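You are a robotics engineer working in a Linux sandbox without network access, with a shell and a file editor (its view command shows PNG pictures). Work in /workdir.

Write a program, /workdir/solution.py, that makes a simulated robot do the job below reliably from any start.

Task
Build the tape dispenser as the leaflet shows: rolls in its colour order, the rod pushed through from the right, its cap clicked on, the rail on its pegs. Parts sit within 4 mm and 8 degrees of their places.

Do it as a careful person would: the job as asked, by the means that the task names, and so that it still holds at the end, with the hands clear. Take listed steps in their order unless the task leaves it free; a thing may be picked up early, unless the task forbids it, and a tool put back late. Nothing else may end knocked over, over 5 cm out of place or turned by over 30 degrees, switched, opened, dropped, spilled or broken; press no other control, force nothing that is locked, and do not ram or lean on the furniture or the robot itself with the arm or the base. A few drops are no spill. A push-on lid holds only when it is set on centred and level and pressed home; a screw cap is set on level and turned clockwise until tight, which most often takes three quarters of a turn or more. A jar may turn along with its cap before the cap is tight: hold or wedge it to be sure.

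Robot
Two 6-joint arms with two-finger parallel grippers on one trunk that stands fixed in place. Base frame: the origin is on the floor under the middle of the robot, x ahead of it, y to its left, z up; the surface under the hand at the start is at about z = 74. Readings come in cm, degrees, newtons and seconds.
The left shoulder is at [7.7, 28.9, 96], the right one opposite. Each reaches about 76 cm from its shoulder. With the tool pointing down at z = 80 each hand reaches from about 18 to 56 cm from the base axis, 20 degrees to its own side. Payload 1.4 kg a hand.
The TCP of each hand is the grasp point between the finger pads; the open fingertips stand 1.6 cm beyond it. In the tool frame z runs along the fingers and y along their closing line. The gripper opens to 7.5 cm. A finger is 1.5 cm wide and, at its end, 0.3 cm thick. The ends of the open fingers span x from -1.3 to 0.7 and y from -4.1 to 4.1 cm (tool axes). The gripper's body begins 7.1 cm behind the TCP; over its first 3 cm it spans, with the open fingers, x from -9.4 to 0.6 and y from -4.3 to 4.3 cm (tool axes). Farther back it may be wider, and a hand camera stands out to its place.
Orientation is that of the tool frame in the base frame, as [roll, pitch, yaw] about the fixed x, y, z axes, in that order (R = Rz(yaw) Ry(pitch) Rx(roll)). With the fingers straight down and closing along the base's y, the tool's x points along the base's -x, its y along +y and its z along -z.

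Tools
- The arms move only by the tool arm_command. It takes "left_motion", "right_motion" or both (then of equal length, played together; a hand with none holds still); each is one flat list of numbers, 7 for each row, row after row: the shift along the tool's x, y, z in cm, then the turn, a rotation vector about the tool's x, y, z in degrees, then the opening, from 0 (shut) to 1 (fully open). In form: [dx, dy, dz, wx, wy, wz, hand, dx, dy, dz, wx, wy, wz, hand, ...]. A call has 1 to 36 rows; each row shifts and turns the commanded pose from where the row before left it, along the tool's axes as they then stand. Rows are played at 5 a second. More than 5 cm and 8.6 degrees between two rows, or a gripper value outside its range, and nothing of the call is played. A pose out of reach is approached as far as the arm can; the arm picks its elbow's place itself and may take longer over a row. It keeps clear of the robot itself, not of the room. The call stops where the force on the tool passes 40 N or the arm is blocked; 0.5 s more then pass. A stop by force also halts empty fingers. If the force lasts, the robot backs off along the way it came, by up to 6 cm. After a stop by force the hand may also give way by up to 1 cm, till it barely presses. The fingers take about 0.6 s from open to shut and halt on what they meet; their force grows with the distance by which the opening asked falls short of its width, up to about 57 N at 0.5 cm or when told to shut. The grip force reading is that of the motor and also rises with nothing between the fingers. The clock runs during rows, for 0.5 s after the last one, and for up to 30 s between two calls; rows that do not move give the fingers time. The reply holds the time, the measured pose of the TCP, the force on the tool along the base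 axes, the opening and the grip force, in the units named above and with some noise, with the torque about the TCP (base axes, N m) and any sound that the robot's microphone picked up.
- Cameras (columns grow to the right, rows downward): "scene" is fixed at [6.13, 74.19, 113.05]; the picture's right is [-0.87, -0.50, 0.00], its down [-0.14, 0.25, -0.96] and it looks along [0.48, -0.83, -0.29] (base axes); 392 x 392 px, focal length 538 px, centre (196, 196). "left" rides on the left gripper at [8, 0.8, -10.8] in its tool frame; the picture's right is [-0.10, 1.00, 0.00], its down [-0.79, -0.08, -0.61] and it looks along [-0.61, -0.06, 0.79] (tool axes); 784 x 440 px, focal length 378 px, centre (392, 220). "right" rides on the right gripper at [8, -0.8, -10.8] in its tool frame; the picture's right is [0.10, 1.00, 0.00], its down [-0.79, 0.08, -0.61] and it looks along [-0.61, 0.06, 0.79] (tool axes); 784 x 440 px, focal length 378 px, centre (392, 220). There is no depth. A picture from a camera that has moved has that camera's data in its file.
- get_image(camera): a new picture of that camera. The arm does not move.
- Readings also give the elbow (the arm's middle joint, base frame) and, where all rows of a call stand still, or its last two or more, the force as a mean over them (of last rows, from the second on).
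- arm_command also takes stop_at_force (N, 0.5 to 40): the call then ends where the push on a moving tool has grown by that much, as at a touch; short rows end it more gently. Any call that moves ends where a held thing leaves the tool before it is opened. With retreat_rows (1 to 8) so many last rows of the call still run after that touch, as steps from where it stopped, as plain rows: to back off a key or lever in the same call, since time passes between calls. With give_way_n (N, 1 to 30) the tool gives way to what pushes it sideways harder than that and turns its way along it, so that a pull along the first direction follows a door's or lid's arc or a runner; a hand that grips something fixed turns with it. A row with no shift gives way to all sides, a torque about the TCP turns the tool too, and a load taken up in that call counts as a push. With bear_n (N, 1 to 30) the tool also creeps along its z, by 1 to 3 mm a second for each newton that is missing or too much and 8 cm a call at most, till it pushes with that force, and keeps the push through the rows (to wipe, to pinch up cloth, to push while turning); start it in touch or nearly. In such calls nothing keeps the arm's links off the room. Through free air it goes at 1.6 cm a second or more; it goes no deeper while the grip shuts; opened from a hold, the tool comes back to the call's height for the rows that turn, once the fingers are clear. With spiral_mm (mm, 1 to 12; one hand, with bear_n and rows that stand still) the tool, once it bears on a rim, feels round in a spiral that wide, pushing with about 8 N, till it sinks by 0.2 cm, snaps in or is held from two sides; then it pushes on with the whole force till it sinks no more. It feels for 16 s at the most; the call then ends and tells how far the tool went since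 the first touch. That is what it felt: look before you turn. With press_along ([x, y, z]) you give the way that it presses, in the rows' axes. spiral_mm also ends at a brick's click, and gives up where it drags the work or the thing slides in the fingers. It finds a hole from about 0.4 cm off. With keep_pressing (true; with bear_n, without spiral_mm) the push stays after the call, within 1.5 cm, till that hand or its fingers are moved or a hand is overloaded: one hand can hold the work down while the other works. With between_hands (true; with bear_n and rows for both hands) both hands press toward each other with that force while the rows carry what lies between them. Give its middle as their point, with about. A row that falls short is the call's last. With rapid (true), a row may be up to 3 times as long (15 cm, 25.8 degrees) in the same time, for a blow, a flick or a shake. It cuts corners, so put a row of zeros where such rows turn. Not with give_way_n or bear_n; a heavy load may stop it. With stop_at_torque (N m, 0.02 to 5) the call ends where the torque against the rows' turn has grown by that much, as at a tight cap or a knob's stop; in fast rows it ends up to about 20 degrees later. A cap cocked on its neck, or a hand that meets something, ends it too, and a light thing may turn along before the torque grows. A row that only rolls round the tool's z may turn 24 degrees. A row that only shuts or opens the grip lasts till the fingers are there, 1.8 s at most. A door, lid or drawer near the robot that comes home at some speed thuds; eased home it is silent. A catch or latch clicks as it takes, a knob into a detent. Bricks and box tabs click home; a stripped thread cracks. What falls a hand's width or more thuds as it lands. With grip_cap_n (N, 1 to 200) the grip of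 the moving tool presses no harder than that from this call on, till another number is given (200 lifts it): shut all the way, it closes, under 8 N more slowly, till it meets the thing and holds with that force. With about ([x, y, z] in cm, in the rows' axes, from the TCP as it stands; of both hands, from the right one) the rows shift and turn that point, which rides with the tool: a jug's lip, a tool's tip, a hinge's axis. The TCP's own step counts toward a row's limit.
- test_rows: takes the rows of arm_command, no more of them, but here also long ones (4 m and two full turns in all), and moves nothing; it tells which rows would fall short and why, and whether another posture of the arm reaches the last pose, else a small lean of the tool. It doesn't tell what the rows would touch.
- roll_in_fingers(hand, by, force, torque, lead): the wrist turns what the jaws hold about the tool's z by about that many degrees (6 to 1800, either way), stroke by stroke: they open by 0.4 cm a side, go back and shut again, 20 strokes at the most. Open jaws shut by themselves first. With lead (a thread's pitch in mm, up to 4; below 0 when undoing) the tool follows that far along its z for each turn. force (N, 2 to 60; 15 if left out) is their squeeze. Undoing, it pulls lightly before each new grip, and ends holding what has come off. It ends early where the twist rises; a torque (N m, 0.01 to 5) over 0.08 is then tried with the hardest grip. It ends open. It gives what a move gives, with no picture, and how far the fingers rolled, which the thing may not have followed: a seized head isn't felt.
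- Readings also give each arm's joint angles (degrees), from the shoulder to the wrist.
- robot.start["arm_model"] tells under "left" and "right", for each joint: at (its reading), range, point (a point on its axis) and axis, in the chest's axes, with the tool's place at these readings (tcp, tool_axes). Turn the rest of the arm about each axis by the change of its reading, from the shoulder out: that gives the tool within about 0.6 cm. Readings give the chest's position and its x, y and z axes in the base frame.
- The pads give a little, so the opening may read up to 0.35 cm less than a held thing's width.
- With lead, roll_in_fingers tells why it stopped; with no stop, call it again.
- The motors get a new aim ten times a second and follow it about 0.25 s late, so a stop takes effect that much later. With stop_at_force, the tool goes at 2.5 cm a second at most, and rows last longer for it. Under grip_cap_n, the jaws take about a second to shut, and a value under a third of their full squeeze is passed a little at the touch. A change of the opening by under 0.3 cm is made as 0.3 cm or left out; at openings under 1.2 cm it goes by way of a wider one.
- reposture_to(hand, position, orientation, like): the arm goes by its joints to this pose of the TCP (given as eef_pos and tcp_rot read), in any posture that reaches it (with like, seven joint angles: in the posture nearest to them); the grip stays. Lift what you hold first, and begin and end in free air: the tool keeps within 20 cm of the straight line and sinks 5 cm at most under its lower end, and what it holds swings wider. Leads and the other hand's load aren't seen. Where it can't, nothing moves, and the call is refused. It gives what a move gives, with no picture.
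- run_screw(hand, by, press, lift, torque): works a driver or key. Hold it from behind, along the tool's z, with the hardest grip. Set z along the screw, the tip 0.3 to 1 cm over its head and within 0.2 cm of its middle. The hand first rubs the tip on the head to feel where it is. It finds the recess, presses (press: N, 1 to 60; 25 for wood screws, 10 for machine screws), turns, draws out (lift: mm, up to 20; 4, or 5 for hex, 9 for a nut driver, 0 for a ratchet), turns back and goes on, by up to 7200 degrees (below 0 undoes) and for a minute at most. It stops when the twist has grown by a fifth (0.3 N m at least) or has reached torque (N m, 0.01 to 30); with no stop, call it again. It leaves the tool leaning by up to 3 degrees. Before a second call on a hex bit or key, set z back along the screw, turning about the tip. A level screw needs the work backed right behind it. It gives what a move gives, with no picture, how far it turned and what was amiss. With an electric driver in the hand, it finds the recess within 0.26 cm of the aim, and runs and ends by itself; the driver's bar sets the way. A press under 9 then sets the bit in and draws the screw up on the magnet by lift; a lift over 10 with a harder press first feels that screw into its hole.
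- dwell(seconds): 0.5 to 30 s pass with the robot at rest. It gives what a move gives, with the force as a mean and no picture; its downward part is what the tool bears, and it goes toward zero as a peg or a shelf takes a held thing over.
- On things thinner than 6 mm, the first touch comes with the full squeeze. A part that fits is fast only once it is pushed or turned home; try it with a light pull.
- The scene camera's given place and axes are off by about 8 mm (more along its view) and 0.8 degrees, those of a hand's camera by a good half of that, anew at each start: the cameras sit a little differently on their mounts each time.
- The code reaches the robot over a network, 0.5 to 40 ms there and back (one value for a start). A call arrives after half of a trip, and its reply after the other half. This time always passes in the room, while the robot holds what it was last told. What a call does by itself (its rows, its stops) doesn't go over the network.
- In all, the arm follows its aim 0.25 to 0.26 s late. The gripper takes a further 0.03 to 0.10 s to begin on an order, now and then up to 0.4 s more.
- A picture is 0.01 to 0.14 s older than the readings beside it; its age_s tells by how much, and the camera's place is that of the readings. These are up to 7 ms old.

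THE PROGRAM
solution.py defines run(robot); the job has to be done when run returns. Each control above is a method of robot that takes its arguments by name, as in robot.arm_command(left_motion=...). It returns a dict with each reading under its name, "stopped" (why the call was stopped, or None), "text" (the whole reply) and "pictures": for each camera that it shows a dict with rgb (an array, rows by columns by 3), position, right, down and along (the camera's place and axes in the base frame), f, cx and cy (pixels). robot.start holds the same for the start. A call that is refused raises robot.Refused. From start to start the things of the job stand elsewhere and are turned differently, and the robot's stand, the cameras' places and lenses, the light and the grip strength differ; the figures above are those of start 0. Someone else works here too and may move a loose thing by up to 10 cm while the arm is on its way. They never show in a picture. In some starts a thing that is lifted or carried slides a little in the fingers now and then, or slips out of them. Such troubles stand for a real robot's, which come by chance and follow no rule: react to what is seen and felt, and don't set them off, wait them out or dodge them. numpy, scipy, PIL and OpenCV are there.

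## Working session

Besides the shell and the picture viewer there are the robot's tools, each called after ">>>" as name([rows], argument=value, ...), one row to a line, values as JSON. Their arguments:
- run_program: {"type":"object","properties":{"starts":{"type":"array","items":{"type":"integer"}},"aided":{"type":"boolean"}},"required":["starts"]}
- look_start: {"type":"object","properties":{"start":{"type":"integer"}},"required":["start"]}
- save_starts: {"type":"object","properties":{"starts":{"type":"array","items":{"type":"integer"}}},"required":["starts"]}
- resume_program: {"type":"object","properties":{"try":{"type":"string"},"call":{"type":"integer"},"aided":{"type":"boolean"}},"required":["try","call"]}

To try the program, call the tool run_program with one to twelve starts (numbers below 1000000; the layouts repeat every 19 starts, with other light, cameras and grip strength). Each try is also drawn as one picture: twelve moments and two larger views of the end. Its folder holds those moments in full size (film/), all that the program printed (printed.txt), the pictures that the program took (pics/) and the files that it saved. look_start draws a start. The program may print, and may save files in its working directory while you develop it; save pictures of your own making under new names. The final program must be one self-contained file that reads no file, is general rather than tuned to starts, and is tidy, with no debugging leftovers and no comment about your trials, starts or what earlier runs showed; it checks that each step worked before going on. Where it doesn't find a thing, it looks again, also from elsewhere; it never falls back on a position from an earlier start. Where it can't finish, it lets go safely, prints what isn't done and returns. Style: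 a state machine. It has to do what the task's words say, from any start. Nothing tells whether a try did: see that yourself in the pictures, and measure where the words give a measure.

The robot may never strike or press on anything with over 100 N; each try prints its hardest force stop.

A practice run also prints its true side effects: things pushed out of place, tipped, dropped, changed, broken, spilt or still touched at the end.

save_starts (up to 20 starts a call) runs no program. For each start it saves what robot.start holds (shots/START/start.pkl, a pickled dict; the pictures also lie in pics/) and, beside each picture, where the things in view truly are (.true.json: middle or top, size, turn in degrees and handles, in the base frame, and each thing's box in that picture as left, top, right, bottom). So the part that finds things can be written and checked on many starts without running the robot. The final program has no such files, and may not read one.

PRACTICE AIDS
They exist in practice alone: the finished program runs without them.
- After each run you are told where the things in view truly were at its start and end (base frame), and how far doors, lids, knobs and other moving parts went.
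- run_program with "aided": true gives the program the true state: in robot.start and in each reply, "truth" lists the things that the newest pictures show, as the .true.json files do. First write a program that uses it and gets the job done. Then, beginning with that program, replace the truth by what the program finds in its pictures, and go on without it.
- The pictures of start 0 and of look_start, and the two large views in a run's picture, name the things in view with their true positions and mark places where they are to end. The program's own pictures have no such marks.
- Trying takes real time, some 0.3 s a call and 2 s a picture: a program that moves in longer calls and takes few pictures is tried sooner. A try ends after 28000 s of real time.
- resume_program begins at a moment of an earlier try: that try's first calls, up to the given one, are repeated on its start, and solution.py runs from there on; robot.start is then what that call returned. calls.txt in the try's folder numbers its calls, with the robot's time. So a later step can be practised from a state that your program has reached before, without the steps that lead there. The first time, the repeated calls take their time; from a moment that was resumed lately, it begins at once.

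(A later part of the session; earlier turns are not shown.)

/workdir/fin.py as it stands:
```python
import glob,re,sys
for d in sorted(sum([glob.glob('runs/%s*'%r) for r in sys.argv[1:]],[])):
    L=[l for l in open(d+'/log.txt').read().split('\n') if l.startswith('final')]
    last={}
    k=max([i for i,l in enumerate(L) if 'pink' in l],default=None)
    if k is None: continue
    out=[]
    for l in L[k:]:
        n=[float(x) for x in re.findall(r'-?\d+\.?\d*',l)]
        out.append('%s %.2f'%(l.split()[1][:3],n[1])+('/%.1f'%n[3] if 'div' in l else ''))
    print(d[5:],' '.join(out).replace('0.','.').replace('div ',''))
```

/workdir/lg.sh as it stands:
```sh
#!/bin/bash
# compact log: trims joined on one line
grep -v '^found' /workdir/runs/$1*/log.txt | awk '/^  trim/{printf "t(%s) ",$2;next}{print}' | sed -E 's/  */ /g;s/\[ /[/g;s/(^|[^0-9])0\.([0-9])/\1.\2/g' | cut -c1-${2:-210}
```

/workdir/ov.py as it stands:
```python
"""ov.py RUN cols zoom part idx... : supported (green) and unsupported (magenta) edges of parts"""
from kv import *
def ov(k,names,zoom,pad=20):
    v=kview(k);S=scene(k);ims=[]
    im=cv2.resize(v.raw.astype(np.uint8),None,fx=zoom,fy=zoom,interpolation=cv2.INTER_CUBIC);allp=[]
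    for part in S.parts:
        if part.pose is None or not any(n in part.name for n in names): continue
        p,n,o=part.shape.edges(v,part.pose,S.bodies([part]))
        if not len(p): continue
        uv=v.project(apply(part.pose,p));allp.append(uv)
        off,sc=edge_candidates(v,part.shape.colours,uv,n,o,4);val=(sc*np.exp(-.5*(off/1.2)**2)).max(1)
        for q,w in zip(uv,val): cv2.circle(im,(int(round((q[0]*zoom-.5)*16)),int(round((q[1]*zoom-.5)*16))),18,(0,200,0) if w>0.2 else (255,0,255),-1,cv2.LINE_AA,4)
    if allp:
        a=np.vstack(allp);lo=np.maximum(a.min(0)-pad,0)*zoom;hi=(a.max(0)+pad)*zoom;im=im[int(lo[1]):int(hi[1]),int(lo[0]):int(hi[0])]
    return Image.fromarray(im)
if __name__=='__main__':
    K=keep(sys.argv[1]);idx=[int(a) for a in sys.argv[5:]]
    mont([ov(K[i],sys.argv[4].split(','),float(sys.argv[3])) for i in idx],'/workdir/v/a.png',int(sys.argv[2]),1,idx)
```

>>> run_program(starts=[124,125,126,127,128,129,130,131,132,133,134,135])

```text
start 124: the program ran to its end; ended at 995 s after 580 calls; force stops 0; side effects: none; picture: runs/086_start124/film.png
truly, at the start (base frame, cm): dispenser base middle [47.5, 2.9, 76.8], turned 99.0 degrees; divider middle [44.0, 39.9, 78.5], turned -90.0 degrees; divider middle [44.1, 35.9, 78.5], turned -90.0 degrees; divider middle [44.1, 31.9, 78.5], turned -90.0 degrees; divider middle [44.1, 27.9, 78.5], turned -90.0 degrees; divider middle [44.1, 23.9, 78.5], turned -90.0 degrees; divider middle [44.1, 19.9, 78.5], turned -90.0 degrees; washi tape middle [30.7, -25.9, 77.2], turned 179.0 degrees; washi tape middle [30.7, -37.1, 77.2], turned 179.0 degrees; washi tape middle [30.7, -14.7, 77.2], turned 179.0 degrees; washi tape middle [30.7, -31.5, 77.2], turned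 179.0 degrees; washi tape middle [30.7, -20.3, 77.2], turned 179.0 degrees; dispenser rod middle [48.7, -25.3, 76.2], turned -98.0 degrees; front rail middle [29.7, -7.5, 76.3], turned -11.0 degrees; end cap middle [31.1, 23.8, 76.2], turned -90.0 degrees; blue project board middle [36.1, 1.4, 75.1], turned -90.0 degrees
truly, at the end (base frame, cm): dispenser base middle [32.0, 2.7, 76.8], turned -94.0 degrees; divider middle [33.9, 11.1, 80.0], turned 86.0 degrees; divider middle [33.6, 7.7, 80.0], turned 86.0 degrees; divider middle [33.4, 4.4, 80.0], turned -94.0 degrees; divider middle [33.1, 1.0, 80.0], turned -94.0 degrees; divider middle [32.9, -2.5, 80.0], turned -94.0 degrees; divider middle [32.6, -5.9, 80.0], turned -94.0 degrees; washi tape middle [33.7, 9.6, 79.8], turned 176.0 degrees; washi tape middle [33.5, 6.1, 79.8], turned 176.0 degrees; washi tape middle [33.3, 2.8, 79.8], turned -4.0 degrees; washi tape middle [32.9, -0.9, 79.8], turned 176.0 degrees; washi tape middle [32.7, -4.0, 79.8], turned 176.0 degrees; dispenser rod middle [33.3, 2.2, 79.8], turned -4.0 degrees; front rail middle [28.4, 2.9, 79.0], turned -94.0 degrees; end cap middle [34.1, 12.4, 79.8], turned -4.0 degrees; folded teal t-shirt middle [54.6, -58.2, 77.1], turned -89.0 degrees
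The dispenser is built.

start 125: the program ran to its end; ended at 975 s after 581 calls; force stops 0; side effects: none; picture: runs/086_start125/film.png
truly, at the start (base frame, cm): dispenser base middle [38.6, 6.0, 76.8], turned -90.0 degrees; divider middle [41.3, 43.0, 78.5], turned -90.0 degrees; divider middle [41.3, 39.0, 78.5], turned -90.0 degrees; divider middle [41.3, 35.0, 78.5], turned -90.0 degrees; divider middle [41.3, 31.0, 78.5], turned -90.0 degrees; divider middle [41.3, 27.0, 78.5], turned -90.0 degrees; divider middle [41.3, 23.0, 78.5], turned -90.0 degrees; washi tape middle [27.7, -22.7, 77.2], turned -180.0 degrees; washi tape middle [27.7, -33.9, 77.2], turned -180.0 degrees; washi tape middle [27.8, -11.5, 77.2], turned -180.0 degrees; washi tape middle [27.7, -28.3, 77.2], turned -180.0 degrees; washi tape middle [27.8, -17.1, 77.2], turned -180.0 degrees; dispenser rod middle [45.7, -22.2, 76.2], turned -91.0 degrees; front rail middle [23.0, 17.5, 76.3], turned -81.0 degrees; end cap middle [28.3, 27.0, 76.2], turned -90.0 degrees; blue project board middle [33.3, 4.5, 75.1], turned -90.0 degrees
truly, at the end (base frame, cm): dispenser base middle [33.0, 3.3, 76.8], turned -95.0 degrees; divider middle [34.8, 11.6, 80.0], turned 85.0 degrees; divider middle [34.6, 8.3, 80.0], turned 85.0 degrees; divider middle [34.3, 4.9, 80.0], turned 86.0 degrees; divider middle [34.1, 1.5, 80.0], turned -94.0 degrees; divider middle [33.8, -1.9, 80.0], turned -94.0 degrees; divider middle [33.5, -5.3, 80.0], turned -94.0 degrees; washi tape middle [34.7, 10.0, 79.8], turned -5.0 degrees; washi tape middle [34.5, 6.7, 79.8], turned -5.0 degrees; washi tape middle [34.2, 3.4, 79.8], turned -5.0 degrees; washi tape middle [33.9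, 0.0, 79.8], turned -5.0 degrees; washi tape middle [33.7, -3.4, 79.8], turned -5.0 degrees; dispenser rod middle [34.3, 2.7, 79.8], turned -4.0 degrees; front rail middle [29.4, 3.6, 79.0], turned -95.0 degrees; end cap middle [35.1, 12.9, 79.8], turned -4.0 degrees; folded teal t-shirt middle [49.5, -53.2, 77.1], turned -89.0 degrees
The dispenser is built.

start 126: the program ran to its end; ended at 1159 s after 718 calls; force stops 0; side effects: none; picture: runs/086_start126/film.png
truly, at the start (base frame, cm): dispenser base middle [37.3, 4.8, 76.8], turned -23.0 degrees; divider middle [40.2, 38.1, 78.5], turned -90.0 degrees; divider middle [40.2, 34.1, 78.5], turned -90.0 degrees; divider middle [40.2, 30.1, 78.5], turned -90.0 degrees; divider middle [40.2, 26.1, 78.5], turned -90.0 degrees; divider middle [40.3, 22.1, 78.5], turned -90.0 degrees; divider middle [40.3, 18.1, 78.5], turned -90.0 degrees; washi tape middle [27.1, -27.7, 77.2], turned -178.0 degrees; washi tape middle [27.1, -38.9, 77.2], turned -178.0 degrees; washi tape middle [27.0, -16.5, 77.2], turned -178.0 degrees; washi tape middle [27.1, -33.3, 77.2], turned -178.0 degrees; washi tape middle [27.0, -22.1, 77.2], turned -178.0 degrees; dispenser rod middle [45.1, -27.1, 76.2], turned -93.0 degrees; front rail middle [21.4, -5.8, 76.3], turned -97.0 degrees; end cap middle [27.3, 22.0, 76.2], turned -90.0 degrees; blue project board middle [32.4, -0.5, 75.1], turned -90.0 degrees
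truly, at the end (base frame, cm): dispenser base middle [32.5, 2.3, 76.8], turned -94.0 degrees; divider middle [34.4, 10.7, 80.0], turned 86.0 degrees; divider middle [34.2, 7.3, 80.0], turned -94.0 degrees; divider middle [33.9, 3.9, 80.0], turned -94.0 degrees; divider middle [33.7, 0.5, 80.0], turned -94.0 degrees; divider middle [33.4, -2.9, 80.0], turned -94.0 degrees; divider middle [33.2, -6.2, 80.0], turned -94.0 degrees; washi tape middle [34.2, 8.8, 79.8], turned -4.0 degrees; washi tape middle [34.0, 5.4, 79.8], turned 176.0 degrees; washi tape middle [33.8, 2.4, 79.8], turned 176.0 degrees; washi tape middle [33.5, -1.0, 79.8], turned -4.0 degrees; washi tape middle [33.2, -4.4, 79.8], turned -4.0 degrees; dispenser rod middle [33.7, 1.8, 79.8], turned 176.0 degrees; front rail middle [29.0, 2.6, 79.0], turned -94.0 degrees; end cap middle [34.5, 12.1, 79.8], turned 176.0 degrees; folded teal t-shirt middle [49.6, -63.2, 77.1], turned -89.0 degrees
set_cap: the cap does not slide onto the rod
The dispenser is built.

start 127: the program ran to its end; ended at 1033 s after 576 calls; force stops 0; side effects: none; picture: runs/086_start127/film.png
truly, at the start (base frame, cm): dispenser base middle [34.2, 10.3, 76.8], turned 125.0 degrees; divider middle [38.5, 48.8, 78.5], turned -90.0 degrees; divider middle [38.6, 44.8, 78.5], turned -90.0 degrees; divider middle [38.6, 40.8, 78.5], turned -90.0 degrees; divider middle [38.6, 36.8, 78.5], turned -90.0 degrees; divider middle [38.6, 32.8, 78.5], turned -90.0 degrees; divider middle [38.6, 28.8, 78.5], turned -90.0 degrees; washi tape middle [25.1, -16.9, 77.2], turned 179.0 degrees; washi tape middle [25.1, -28.1, 77.2], turned 179.0 degrees; washi tape middle [25.1, -5.7, 77.2], turned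 179.0 degrees; washi tape middle [25.1, -22.5, 77.2], turned 179.0 degrees; washi tape middle [25.1, -11.3, 77.2], turned 179.0 degrees; dispenser rod middle [43.1, -16.4, 76.2], turned -92.0 degrees; front rail middle [22.1, 11.8, 76.3], turned -90.0 degrees; blue project board middle [30.6, 10.3, 75.1], turned -90.0 degrees; tape dispenser leaflet middle [64.6, 1.1, 87.3], turned -94.0 degrees
truly, at the end (base frame, cm): dispenser base middle [35.8, 2.5, 76.8], turned -95.0 degrees; divider middle [37.8, 10.8, 80.0], turned 85.0 degrees; divider middle [37.5, 7.5, 80.0], turned 85.0 degrees; divider middle [37.2, 4.1, 80.0], turned 85.0 degrees; divider middle [37.0, 0.6, 80.0], turned 85.0 degrees; divider middle [36.7, -2.7, 80.0], turned -95.0 degrees; divider middle [36.4, -6.1, 80.0], turned -95.0 degrees; washi tape middle [37.6, 9.3, 79.8], turned -5.0 degrees; washi tape middle [37.4, 5.9, 79.8], turned -5.0 degrees; washi tape middle [37.0, 2.6, 79.8], turned -5.0 degrees; washi tape middle [36.8, -0.9, 79.8], turned -5.0 degrees; washi tape middle [36.5, -4.2, 79.8], turned -5.0 degrees; dispenser rod middle [37.2, 2.0, 79.8], turned -5.0 degrees; front rail middle [32.3, 2.7, 79.0], turned -95.0 degrees; end cap middle [38.0, 12.2, 79.8], turned -5.0 degrees; folded teal t-shirt middle [49.6, -48.2, 77.1], turned -89.0 degrees
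The dispenser is built.

start 128: the program ran to its end; ended at 955 s after 574 calls; force stops 0; side effects: none; picture: runs/086_start128/film.png
truly, at the start (base frame, cm): dispenser base middle [43.4, -3.4, 76.8], turned 103.0 degrees; divider middle [40.6, 30.1, 78.5], turned -90.0 degrees; divider middle [40.6, 26.1, 78.5], turned -90.0 degrees; divider middle [40.6, 22.1, 78.5], turned -90.0 degrees; divider middle [40.6, 18.1, 78.5], turned -90.0 degrees; divider middle [40.6, 14.1, 78.5], turned -90.0 degrees; divider middle [40.6, 10.1, 78.5], turned -90.0 degrees; washi tape middle [27.1, -35.6, 77.2], turned -178.0 degrees; washi tape middle [27.1, -46.8, 77.2], turned -178.0 degrees; washi tape middle [27.1, -24.4, 77.2], turned -178.0 degrees; washi tape middle [27.1, -41.2, 77.2], turned -178.0 degrees; washi tape middle [27.1, -30.0, 77.2], turned -178.0 degrees; dispenser rod middle [45.1, -35.1, 76.2], turned -98.0 degrees; front rail middle [24.5, -2.9, 76.3], turned 66.0 degrees; end cap middle [27.6, 14.1, 76.2], turned -90.0 degrees; blue project board middle [32.6, -8.4, 75.1], turned -90.0 degrees
truly, at the end (base frame, cm): dispenser base middle [29.4, 0.4, 76.8], turned -95.0 degrees; divider middle [31.3, 8.6, 80.0], turned -95.0 degrees; divider middle [31.1, 5.4, 80.0], turned -95.0 degrees; divider middle [30.8, 1.9, 80.0], turned -95.0 degrees; divider middle [30.5, -1.5, 80.0], turned -95.0 degrees; divider middle [30.2, -4.8, 80.0], turned -95.0 degrees; divider middle [29.9, -8.2, 80.0], turned -95.0 degrees; washi tape middle [31.2, 6.9, 79.8], turned -5.0 degrees; washi tape middle [30.9, 3.8, 79.8], turned -5.0 degrees; washi tape middle [30.7, 0.4, 79.8], turned -5.0 degrees; washi tape middle [30.4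, -3.0, 79.8], turned -5.0 degrees; washi tape middle [30.1, -6.3, 79.8], turned -5.0 degrees; dispenser rod middle [30.6, -0.2, 79.8], turned -5.0 degrees; front rail middle [25.9, 0.6, 79.0], turned 85.0 degrees; end cap middle [31.5, 10.0, 79.8], turned -5.0 degrees; blue project board middle [32.6, -8.3, 75.1], turned -90.0 degrees
The dispenser is built.

start 129: the program ran to its end; ended at 1195 s after 659 calls; force stops 0; side effects: none; picture: runs/086_start129/film.png
truly, at the start (base frame, cm): dispenser base middle [37.6, 13.8, 76.8], turned 99.0 degrees; divider middle [40.2, 51.6, 78.5], turned -90.0 degrees; divider middle [40.2, 47.6, 78.5], turned -90.0 degrees; divider middle [40.2, 43.6, 78.5], turned -90.0 degrees; divider middle [40.2, 39.6, 78.5], turned -90.0 degrees; divider middle [40.2, 35.6, 78.5], turned -90.0 degrees; divider middle [40.2, 31.6, 78.5], turned -90.0 degrees; washi tape middle [26.8, -14.1, 77.2], turned 179.0 degrees; washi tape middle [26.8, -25.3, 77.2], turned 179.0 degrees; washi tape middle [26.8, -2.9, 77.2], turned 179.0 degrees; washi tape middle [26.8, -19.7, 77.2], turned 179.0 degrees; washi tape middle [26.8, -8.5, 77.2], turned 179.0 degrees; dispenser rod middle [44.8, -13.6, 76.2], turned -93.0 degrees; front rail middle [21.2, 14.3, 76.3], turned -63.0 degrees; end cap middle [27.2, 35.6, 76.2], turned -90.0 degrees; blue project board middle [32.2, 13.1, 75.1], turned -90.0 degrees
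truly, at the end (base frame, cm): dispenser base middle [37.5, 3.0, 76.8], turned -94.0 degrees; divider middle [39.4, 11.3, 80.0], turned 86.0 degrees; divider middle [39.1, 8.0, 80.0], turned 86.0 degrees; divider middle [38.9, 4.6, 80.0], turned 86.0 degrees; divider middle [38.7, 1.2, 80.0], turned 86.0 degrees; divider middle [38.4, -2.2, 80.0], turned 86.0 degrees; divider middle [38.1, -5.6, 80.0], turned -94.0 degrees; washi tape middle [39.3, 9.8, 79.8], turned -4.0 degrees; washi tape middle [39.0, 6.4, 79.8], turned -4.0 degrees; washi tape middle [38.7, 3.1, 79.8], turned -4.0 degrees; washi tape middle [38.5, -0.3, 79.8], turned -4.0 degrees; washi tape middle [38.3, -3.8, 79.8], turned -4.0 degrees; dispenser rod middle [38.8, 2.4, 79.8], turned -4.0 degrees; front rail middle [33.9, 3.2, 79.0], turned -94.0 degrees; end cap middle [39.6, 12.7, 79.8], turned -4.0 degrees; folded teal t-shirt middle [49.6, -48.2, 77.1], turned -89.0 degrees
aim_rod: the base is not where it was
aim_rod: the base is not where it was
push_rod: the fingers did not get round the divider
The dispenser is built.

start 130: the program ran to its end; ended at 1077 s after 619 calls; force stops 0; side effects: none; picture: runs/086_start130/film.png
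truly, at the start (base frame, cm): dispenser base middle [39.3, 12.4, 76.8], turned -75.0 degrees; divider middle [38.9, 48.8, 78.5], turned -89.0 degrees; divider middle [39.0, 44.8, 78.5], turned -89.0 degrees; divider middle [39.1, 40.9, 78.5], turned -89.0 degrees; divider middle [39.2, 36.9, 78.5], turned -89.0 degrees; divider middle [39.3, 32.9, 78.5], turned -89.0 degrees; divider middle [39.4, 28.9, 78.5], turned -89.0 degrees; washi tape middle [27.1, -17.2, 77.2], turned -179.0 degrees; washi tape middle [27.4, -28.4, 77.2], turned -179.0 degrees; washi tape middle [26.8, -6.0, 77.2], turned -179.0 degrees; washi tape middle [27.2, -22.8, 77.2], turned -179.0 degrees; washi tape middle [26.9, -11.6, 77.2], turned -179.0 degrees; dispenser rod middle [45.1, -16.2, 76.2], turned -94.0 degrees; front rail middle [26.3, 6.3, 76.3], turned 97.0 degrees; end cap middle [26.3, 32.5, 76.2], turned -89.0 degrees; blue project board middle [31.9, 10.2, 75.1], turned -89.0 degrees
truly, at the end (base frame, cm): dispenser base middle [37.1, 3.1, 76.8], turned -93.0 degrees; divider middle [38.7, 11.5, 80.0], turned 87.0 degrees; divider middle [38.5, 8.2, 80.0], turned 87.0 degrees; divider middle [38.3, 4.8, 80.0], turned 87.0 degrees; divider middle [38.2, 1.3, 80.0], turned 87.0 degrees; divider middle [38.0, -2.1, 80.0], turned -93.0 degrees; divider middle [37.8, -5.5, 80.0], turned -93.0 degrees; washi tape middle [38.6, 9.9, 79.8], turned -3.0 degrees; washi tape middle [38.5, 6.6, 79.8], turned -3.0 degrees; washi tape middle [38.3, 3.3, 79.8], turned -3.0 degrees; washi tape middle [38.1, -0.2, 79.8], turned -3.0 degrees; washi tape middle [37.9, -3.7, 79.8], turned -3.0 degrees; dispenser rod middle [38.3, 2.6, 79.8], turned -3.0 degrees; front rail middle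 [33.5, 3.3, 79.0], turned 87.0 degrees; end cap middle [38.9, 12.8, 79.8], turned 177.0 degrees; folded teal t-shirt middle [49.6, -48.2, 77.1], turned -89.0 degrees
place_base: the base is not where it was
The dispenser is built.

start 131: the program ran to its end; ended at 1057 s after 615 calls; force stops 0; side effects: none; picture: runs/086_start131/film.png
truly, at the start (base frame, cm): dispenser base middle [43.2, -5.8, 76.8], turned 71.0 degrees; divider middle [45.6, 29.0, 78.5], turned -89.0 degrees; divider middle [45.7, 25.0, 78.5], turned -89.0 degrees; divider middle [45.7, 21.0, 78.5], turned -89.0 degrees; divider middle [45.8, 17.0, 78.5], turned -89.0 degrees; divider middle [45.8, 13.0, 78.5], turned -89.0 degrees; divider middle [45.9, 9.0, 78.5], turned -89.0 degrees; washi tape middle [32.9, -36.8, 77.2], turned -179.0 degrees; washi tape middle [33.0, -48.0, 77.2], turned -179.0 degrees; washi tape middle [32.8, -25.6, 77.2], turned -179.0 degrees; washi tape middle [33.0, -42.4, 77.2], turned -179.0 degrees; washi tape middle [32.8, -31.2, 77.2], turned -179.0 degrees; dispenser rod middle [50.9, -36.1, 76.2], turned -93.0 degrees; front rail middle [31.7, -11.7, 76.3], turned -93.0 degrees; end cap middle [32.8, 12.9, 76.2], turned -89.0 degrees; blue project board middle [38.1, -9.6, 75.1], turned -89.0 degrees
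truly, at the end (base frame, cm): dispenser base middle [31.9, -0.1, 76.8], turned -94.0 degrees; divider middle [33.7, 8.3, 80.0], turned -94.0 degrees; divider middle [33.4, 4.9, 80.0], turned -94.0 degrees; divider middle [33.2, 1.5, 80.0], turned -94.0 degrees; divider middle [33.0, -1.9, 80.0], turned -94.0 degrees; divider middle [32.7, -5.3, 80.0], turned -94.0 degrees; divider middle [32.5, -8.7, 80.0], turned -94.0 degrees; washi tape middle [33.6, 6.7, 79.8], turned -4.0 degrees; washi tape middle [33.3, 3.3, 79.8], turned 176.0 degrees; washi tape middle [33.0, 0.0, 79.8], turned 176.0 degrees; washi tape middle [32.8, -3.4, 79.8], turned 176.0 degrees; washi tape middle [32.6, -6.8, 79.8], turned 176.0 degrees; dispenser rod middle [33.1, -0.6, 79.8], turned -4.0 degrees; front rail middle [28.3, 0.1, 79.0], turned -94.0 degrees; end cap middle [33.8, 9.7, 79.8], turned -4.0 degrees; blue project board middle [38.1, -9.5, 75.1], turned -89.0 degrees
set_rail: the left arm was stopped on its way: stopped in row 7 (left hand): the held thing left the tool; the commanded pose is now the measured one
The dispenser is built.

start 132: the program ran to its end; ended at 971 s after 584 calls; force stops 0; side effects: none; picture: runs/086_start132/film.png
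truly, at the start (base frame, cm): dispenser base middle [43.8, -12.8, 76.8], turned -91.0 degrees; divider middle [41.0, 29.1, 78.5], turned -91.0 degrees; divider middle [41.0, 25.1, 78.5], turned -91.0 degrees; divider middle [41.0, 21.1, 78.5], turned -91.0 degrees; divider middle [40.9, 17.1, 78.5], turned -91.0 degrees; divider middle [40.9, 13.1, 78.5], turned -91.0 degrees; divider middle [40.8, 9.1, 78.5], turned -91.0 degrees; washi tape middle [26.9, -36.5, 77.2], turned 175.0 degrees; washi tape middle [26.8, -47.7, 77.2], turned 175.0 degrees; washi tape middle [27.0, -25.3, 77.2], turned 175.0 degrees; washi tape middle [26.9, -42.1, 77.2], turned 175.0 degrees; washi tape middle [27.0, -30.9, 77.2], turned 175.0 degrees; dispenser rod middle [44.9, -36.2, 76.2], turned -98.0 degrees; front rail middle [21.9, -6.3, 76.3], turned 102.0 degrees; end cap middle [27.9, 13.2, 76.2], turned -91.0 degrees; blue project board middle [32.7, -9.3, 75.1], turned -91.0 degrees
truly, at the end (base frame, cm): dispenser base middle [29.4, -0.4, 76.8], turned -95.0 degrees; divider middle [31.3, 7.9, 80.0], turned -95.0 degrees; divider middle [31.1, 4.6, 80.0], turned -95.0 degrees; divider middle [30.7, 1.2, 80.0], turned -95.0 degrees; divider middle [30.4, -2.2, 80.0], turned -95.0 degrees; divider middle [30.1, -5.6, 80.0], turned -95.0 degrees; divider middle [29.9, -9.0, 80.0], turned -95.0 degrees; washi tape middle [31.2, 6.4, 79.8], turned -5.0 degrees; washi tape middle [30.9, 3.0, 79.8], turned 175.0 degrees; washi tape middle [30.6, -0.3, 79.8], turned -5.0 degrees; washi tape middle [30.3, -3.7, 79.8], turned 175.0 degrees; washi tape middle [30.0, -7.1, 79.8], turned -5.0 degrees; dispenser rod middle [30.7, -0.9, 79.8], turned -5.0 degrees; front rail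 middle [25.8, -0.1, 79.0], turned 85.0 degrees; end cap middle [31.6, 9.3, 79.8], turned -5.0 degrees; blue project board middle [32.7, -9.2, 75.1], turned -91.0 degrees
The dispenser is built.

start 133: the program ran to its end; ended at 1000 s after 594 calls; force stops 0; side effects: none; picture: runs/086_start133/film.png
truly, at the start (base frame, cm): dispenser base middle [50.5, 1.6, 76.8], turned -95.0 degrees; divider middle [48.8, 33.8, 78.5], turned -89.0 degrees; divider middle [48.9, 29.8, 78.5], turned -89.0 degrees; divider middle [48.9, 25.8, 78.5], turned -89.0 degrees; divider middle [48.9, 21.8, 78.5], turned -89.0 degrees; divider middle [49.0, 17.8, 78.5], turned -89.0 degrees; divider middle [49.0, 13.8, 78.5], turned -89.0 degrees; washi tape middle [36.0, -32.0, 77.2], turned -176.0 degrees; washi tape middle [36.1, -43.2, 77.2], turned -176.0 degrees; washi tape middle [35.9, -20.8, 77.2], turned -176.0 degrees; washi tape middle [36.1, -37.6, 77.2], turned -176.0 degrees; washi tape middle [35.9, -26.4, 77.2], turned -176.0 degrees; dispenser rod middle [54.0, -31.4, 76.2], turned -96.0 degrees; front rail middle [37.8, 2.1, 76.3], turned 106.0 degrees; end cap middle [36.0, 17.6, 76.2], turned -89.0 degrees; blue project board middle [41.2, -4.8, 75.1], turned -89.0 degrees
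truly, at the end (base frame, cm): dispenser base middle [31.9, 1.7, 76.8], turned -94.0 degrees; divider middle [33.7, 10.1, 80.0], turned 85.0 degrees; divider middle [33.5, 6.6, 80.0], turned -94.0 degrees; divider middle [33.2, 3.3, 80.0], turned -94.0 degrees; divider middle [33.0, -0.1, 80.0], turned -94.0 degrees; divider middle [32.7, -3.5, 80.0], turned -94.0 degrees; divider middle [32.5, -6.9, 80.0], turned -94.0 degrees; washi tape middle [33.6, 8.2, 79.8], turned 176.0 degrees; washi tape middle [33.3, 5.1, 79.8], turned -4.0 degrees; washi tape middle [33.1, 1.8, 79.8], turned -4.0 degrees; washi tape middle [32.9, -1.6, 79.8], turned 176.0 degrees; washi tape middle [32.6, -5.0, 79.8], turned 176.0 degrees; dispenser rod middle [33.2, 1.3, 79.8], turned -4.0 degrees; front rail middle [28.3, 2.0, 79.0], turned -95.0 degrees; end cap middle [33.9, 11.5, 79.8], turned -4.0 degrees; blue project board middle [41.1, -4.7, 75.1], turned -89.0 degrees
The dispenser is built.

start 134: the program ran to its end; ended at 962 s after 572 calls; force stops 0; side effects: none; picture: runs/086_start134/film.png
truly, at the start (base frame, cm): dispenser base middle [38.3, -3.0, 76.8], turned 150.0 degrees; divider middle [40.3, 35.0, 78.5], turned -91.0 degrees; divider middle [40.3, 31.0, 78.5], turned -91.0 degrees; divider middle [40.2, 27.0, 78.5], turned -91.0 degrees; divider middle [40.2, 23.0, 78.5], turned -91.0 degrees; divider middle [40.1, 19.0, 78.5], turned -91.0 degrees; divider middle [40.1, 15.0, 78.5], turned -91.0 degrees; washi tape middle [26.0, -30.5, 77.2], turned 178.0 degrees; washi tape middle [25.8, -41.7, 77.2], turned 178.0 degrees; washi tape middle [26.1, -19.3, 77.2], turned 178.0 degrees; washi tape middle [25.9, -36.1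, 77.2], turned 178.0 degrees; washi tape middle [26.0, -24.9, 77.2], turned 178.0 degrees; dispenser rod middle [44.0, -30.2, 76.2], turned -95.0 degrees; front rail middle [23.3, -1.8, 76.3], turned -91.0 degrees; end cap middle [27.1, 19.2, 76.2], turned -91.0 degrees; blue project board middle [31.8, -3.4, 75.1], turned -91.0 degrees
truly, at the end (base frame, cm): dispenser base middle [33.4, 2.1, 76.8], turned -95.0 degrees; divider middle [35.4, 10.5, 80.0], turned 85.0 degrees; divider middle [35.1, 7.1, 80.0], turned -95.0 degrees; divider middle [34.8, 3.7, 80.0], turned -95.0 degrees; divider middle [34.5, 0.3, 80.0], turned -95.0 degrees; divider middle [34.2, -3.1, 80.0], turned -95.0 degrees; divider middle [33.9, -6.5, 80.0], turned -95.0 degrees; washi tape middle [35.2, 8.8, 79.8], turned -5.0 degrees; washi tape middle [34.9, 5.5, 79.8], turned -5.0 degrees; washi tape middle [34.6, 2.2, 79.8], turned -5.0 degrees; washi tape middle [34.3, -1.3, 79.8], turned -5.0 degrees; washi tape middle [34.0, -4.7, 79.8], turned -5.0 degrees; dispenser rod middle [34.7, 1.6, 79.8], turned -5.0 degrees; front rail middle [29.8, 2.4, 79.0], turned -95.0 degrees; end cap middle [35.6, 11.8, 79.8], turned -5.0 degrees; blue project board middle [31.8, -3.2, 75.1], turned -91.0 degrees
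The dispenser is built.

start 135: the program ran to its end; ended at 1064 s after 606 calls; force stops 0; side effects: none; picture: runs/086_start135/film.png
truly, at the start (base frame, cm): dispenser base middle [42.5, 16.4, 76.8], turned -110.0 degrees; divider middle [40.0, 52.1, 78.5], turned -90.0 degrees; divider middle [40.0, 48.1, 78.5], turned -90.0 degrees; divider middle [40.0, 44.1, 78.5], turned -90.0 degrees; divider middle [40.0, 40.1, 78.5], turned -90.0 degrees; divider middle [40.0, 36.1, 78.5], turned -90.0 degrees; divider middle [40.0, 32.1, 78.5], turned -90.0 degrees; washi tape middle [26.4, -13.6, 77.2], turned -180.0 degrees; washi tape middle [26.4, -24.8, 77.2], turned -180.0 degrees; washi tape middle [26.4, -2.4, 77.2], turned -180.0 degrees; washi tape middle [26.4, -19.2, 77.2], turned -180.0 degrees; washi tape middle [26.4, -8.0, 77.2], turned -180.0 degrees; dispenser rod middle [44.4, -13.2, 76.2], turned -98.0 degrees; front rail middle [26.1, 11.8, 76.3], turned 60.0 degrees; end cap middle [27.0, 36.1, 76.2], turned -90.0 degrees; blue project board middle [32.0, 13.6, 75.1], turned -90.0 degrees
truly, at the end (base frame, cm): dispenser base middle [36.9, 2.4, 76.8], turned -95.0 degrees; divider middle [38.8, 10.8, 80.0], turned 85.0 degrees; divider middle [38.5, 7.4, 80.0], turned 86.0 degrees; divider middle [38.3, 4.1, 80.0], turned 86.0 degrees; divider middle [38.1, 0.7, 80.0], turned 85.0 degrees; divider middle [37.8, -2.7, 80.0], turned 85.0 degrees; divider middle [37.5, -6.1, 80.0], turned 85.0 degrees; washi tape middle [38.7, 9.0, 79.8], turned -5.0 degrees; washi tape middle [38.4, 5.9, 79.8], turned 175.0 degrees; washi tape middle [38.2, 2.6, 79.8], turned -5.0 degrees; washi tape middle [37.9, -0.9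, 79.8], turned -5.0 degrees; washi tape middle [37.6, -4.2, 79.8], turned 175.0 degrees; dispenser rod middle [38.2, 1.9, 79.8], turned -4.0 degrees; front rail middle [33.3, 2.7, 79.0], turned -95.0 degrees; end cap middle [39.0, 12.1, 79.8], turned -4.0 degrees; folded teal t-shirt middle [49.5, -48.2, 77.1], turned -89.0 degrees
The dispenser is built.
```

```bash
cd /workdir; python3 fin.py 086; ./lg.sh 086_start129 150 | grep -av "^slid" | grep -a -B9 TROUBLE | cut -c1-130
```

```text
086_start124 pin .10 yel .08 gre .19 blu -.06 pur -.01 rod .10 cap -.20 .04/-1.1 .06/-.7 -.06/.5 .01/-.1 -.06/.3 .21/-3.5 rai -.05
086_start125 pin .00 yel .21 gre .19 blu .19 pur .18 rod -.05 cap -.18 -.06/.7 .01/-.1 .02/-.1 -.02/.2 .01/-.1 .03/.1 rai -.01
086_start126 pin -.22 yel -.20 gre .14 blu .15 pur .17 rod -.05 cap -.10 -.04/.3 -.01/.1 .02/-.4 -.03/.3 -.01/.5 -.01/.1 rai .09
086_start127 pin .15 yel .13 gre .23 blu .20 pur .23 rod -.01 cap -.07 .01/.1 .02/-.3 .03/.0 .04/-.1 -.00/.0 .01/-.1 rai -.01
086_start128 pin -.18 yel .11 gre .17 blu .16 pur .21 rod -.12 cap -.15 -.02/.0 -.11/1.7 -.01/.1 -.01/.2 .02/-.2 .01/-.1 rai -.02
086_start129 pin .12 yel .27 gre .21 blu .22 pur .13 rod -.07 cap -.12 -.02/.3 .01/-.1 .02/-.1 .02/-.3 .03/-.4 -.00/.1 rai .01
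086_start130 pin .03 yel .23 gre .19 blu .10 pur .05 rod -.07 cap -.19 .02/-.4 -.07/.9 -.00/.1 -.01/-.0 -.02/.3 -.01/.1 rai -.05
086_start131 pin .06 yel .08 gre .22 blu .19 pur .21 rod -.00 cap -.07 .01/-.0 .02/-.1 -.02/.0 .00/-.1 -.02/.3 .01/-.0 rai -.05
086_start132 pin .07 yel .25 gre .17 blu .21 pur .19 rod -.05 cap -.17 -.04/.4 -.00/.1 -.00/-.0 -.03/.3 .01/-.1 -.01/.2 rai -.06
086_start133 pin -.26 yel .06 gre .20 blu .22 pur .19 rod .10 cap -.05 .01/.1 .01/-.0 -.01/-.1 -.07/1.0 -.00/-.1 .01/-.2 rai .00
086_start134 pin -.04 yel .21 gre .17 blu .12 pur .15 rod -.01 cap -.13 -.03/.1 -.01/.1 -.01/.2 .00/.1 -.02/.2 -.01/-.0 rai -.04
086_start135 pin -.15 yel .12 gre .11 blu .18 pur .19 rod -.10 cap -.17 -.05/.5 -.01/.3 -.02/-.3 .01/-.1 .01/-.2 .00/.1 rai -.05
look 74 right True [.07 .09 .01] 659.50
look 75 left True [-.07 -.02 -.1 ] 664.80
hold [-.03 .13 -.09 -.31 .03 .7 ] .86 317
track [.02 -.02 .03] .92 36 -.4/.25 -.2/.48 7.4/.55 -.3/.50 1.3/.15 -.6/.56
poise [-.07 -.92 .16 .16 -.92 .29]
t(1.95) t(.97) t(1.56) t(.88) look 76 right True [.07 -.03 -.01] 674.50
look 77 left True [-.1 -.01 -.06] 664.80
hold [.01 -0. -.02 -.09 .01 -.03] .85 318
track [-0. 0. -.01] .91 35 -.5/.33 -.3/.42 7.3/.54 -.5/.34 5.3/.32 -.7/.55
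TROUBLE aim_rod the base is not where it was
--
look 82 left True [.07 .05 -.04] 703.70
relocate base [-.01 0. 0. 0. 0. -.03] .97 636
relocate cap [-.01 -.01 -0. 0. 0. .04] .91 453
relocate rail [-.03 .07 0. 0. 0. .02] .91 333
== aim_rod call 329 t 706.30
look 83 right True [.09 .05 .01] 708.10
look 84 left True [-.02 -.02 -.05] 714.80
hold [.03 .01 -.09 -.48 .04 -.12] .90 315
track [.02 -.01 .02] 1.00 35 -.4/.24 -.3/.41 7.4/.58 -.5/.48 1.3/.21 -.7/.55
TROUBLE aim_rod the base is not where it was
--
 vice .0 .0 -6.54 .00 [-.13 .05 -.24 -.16] [.05 -.05 .01 0. ] [-4.5, -2.4, 1.2] 
look 107 left True [-.03 .01 .02] 863.90
look 108 right True [-.04 -.34 -0. ] 863.90
track [.01 .03 .09] .97 153 -3.6/.67 .1/.76 -2.4/.59 -.0/.98 -6.8/.52 -.2/.89
rod at [-.65 -6.63 -.03 -.31 .54 -.2 ]
== push_rod call 449 t 863.90
look 109 left True [-.08 -.05 .03] 869.60
track [-.02 -0. -.06] 1.00 70 -5.4/.78 -.0/.93 -5.3/.76 .1/.77 -4.9/.50 .1/.99
at grasp [-.06 -.27 1.41 -.31 -.27 -.44]
TROUBLE push_rod the fingers did not get round the divider
```

```bash
cd /workdir && ./lg.sh 086_start126 150 | grep -av "^slid\|vice" | awk '/== set_cap/{n++} n>=1' | grep -a "pressed\|poise\|==\|TROUBLE\|rod at\|^hold" | head -60 | cut -c1-90 | tr '\n' ';' | cut -c1-2600
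```

```text
== set_cap call 436 t 730.10;hold [-.01 -.05 .07 -.54 .04 -.22] .85 52;poise [-.01 2.54 .1 ];hold [-0. -.01 -0. -.13 .01 .03] .88 51;poise [.04 -.05 .03];pressed 9 steps 10.0 N short 1.39 False;rod at [-.07 -.27 -.19 -.28 .53 .42];hold [0. .01 0. -.14 .01 0. ] .87 52;poise [.06 .02 -.31];hold [0. -.07 -.07 1.64 -.12 -.1 ] .85 52;poise [-.04 -.06 -.01];pressed 10 steps 11.3 N short 1.35 False;rod at [-.05 -.39 -.18 -.35 .56 .27];hold [-.01 .01 -0. .36 -.03 .12] .89 53;poise [.19 -.14 .23];hold [0. -.01 -0. .14 -.01 .1 ] .87 52;poise [.04 .09 -.04];pressed 9 steps 10.2 N short 1.56 False;rod at [-.11 -.42 -.25 -.54 .42 .42];hold [.01 .02 .01 -.36 .03 -.13] .85 52;poise [-.3 -.11 -.22];hold [0. .01 0. -.06 0. -.06] .87 52;poise [.08 .08 .17];hold [-0. -0. 0. .14 -.01 .03] .87 52;poise [-.13 -.1 0. ];hold [0. 0. -0. .08 -.01 .05] .85 52;poise [-.07 -.1 .03];pressed 9 steps 10.3 N short 1.45 False;rod at [-.08 -.5 -.17 -.38 .41 .41];hold [0. .01 0. -.09 .01 .03] .85 52;poise [.26 -.01 -.08];hold [0. -0. -0. .09 -.01 -.1 ] .85 52;poise [.1 .06 .06];hold [-0. .03 .01 .21 -.02 .28] .83 52;poise [-.1 -.03 -.02];pressed 10 steps 11.2 N short 1.41 False;rod at [.04 -.66 -.12 -.34 .21 .46];TROUBLE set_cap the cap does not slide onto the rod;== recover call 558 t 877.20;== survey call 563 t 884.90;== set_cap call 587 t 945.60;hold [-.02 -.28 -.16 .28 -.05 .34] .82 62;poise [.03 2.03 .19];hold [-.01 -.15 -.09 1.31 -.08 .02] .94 62;poise [.03 -.02 -.19];hold [.01 .01 -0. .53 -.05 .71] .89 62;poise [-.09 -.04 .04];pressed 5 steps 1.9 N short -.25 False;rod at [-.1 -.64 -.08 .15 .22 .82];== click_cap call 614 t 993.10;pressed 20 steps 25.9 N short .94 True;rod at [0. -.5 -.28 -.52 .09 -.12];== inspect call 643 t 1025.40;== set_rail call 673 t 1075.70;hold [.05 .23 .26 -.12 .33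 -.07] .86 167;poise [-1.46 .29 1.39 -1.38 .29 1.4 ];hold [-.01 .03 -.26 .71 -.11 .03] .85 169;poise [.08 -.04 -.29 .14 -.04 -.09];hold [0. .01 0. -.04 0. .02] .86 169;poise [-.12 -.06 -.04 -.09 -.06 -.04];
```

```bash
cd /workdir && python3 ov.py 086_start129 2 3 divider,base 74 75 77 109
```

```text
(no output)
```

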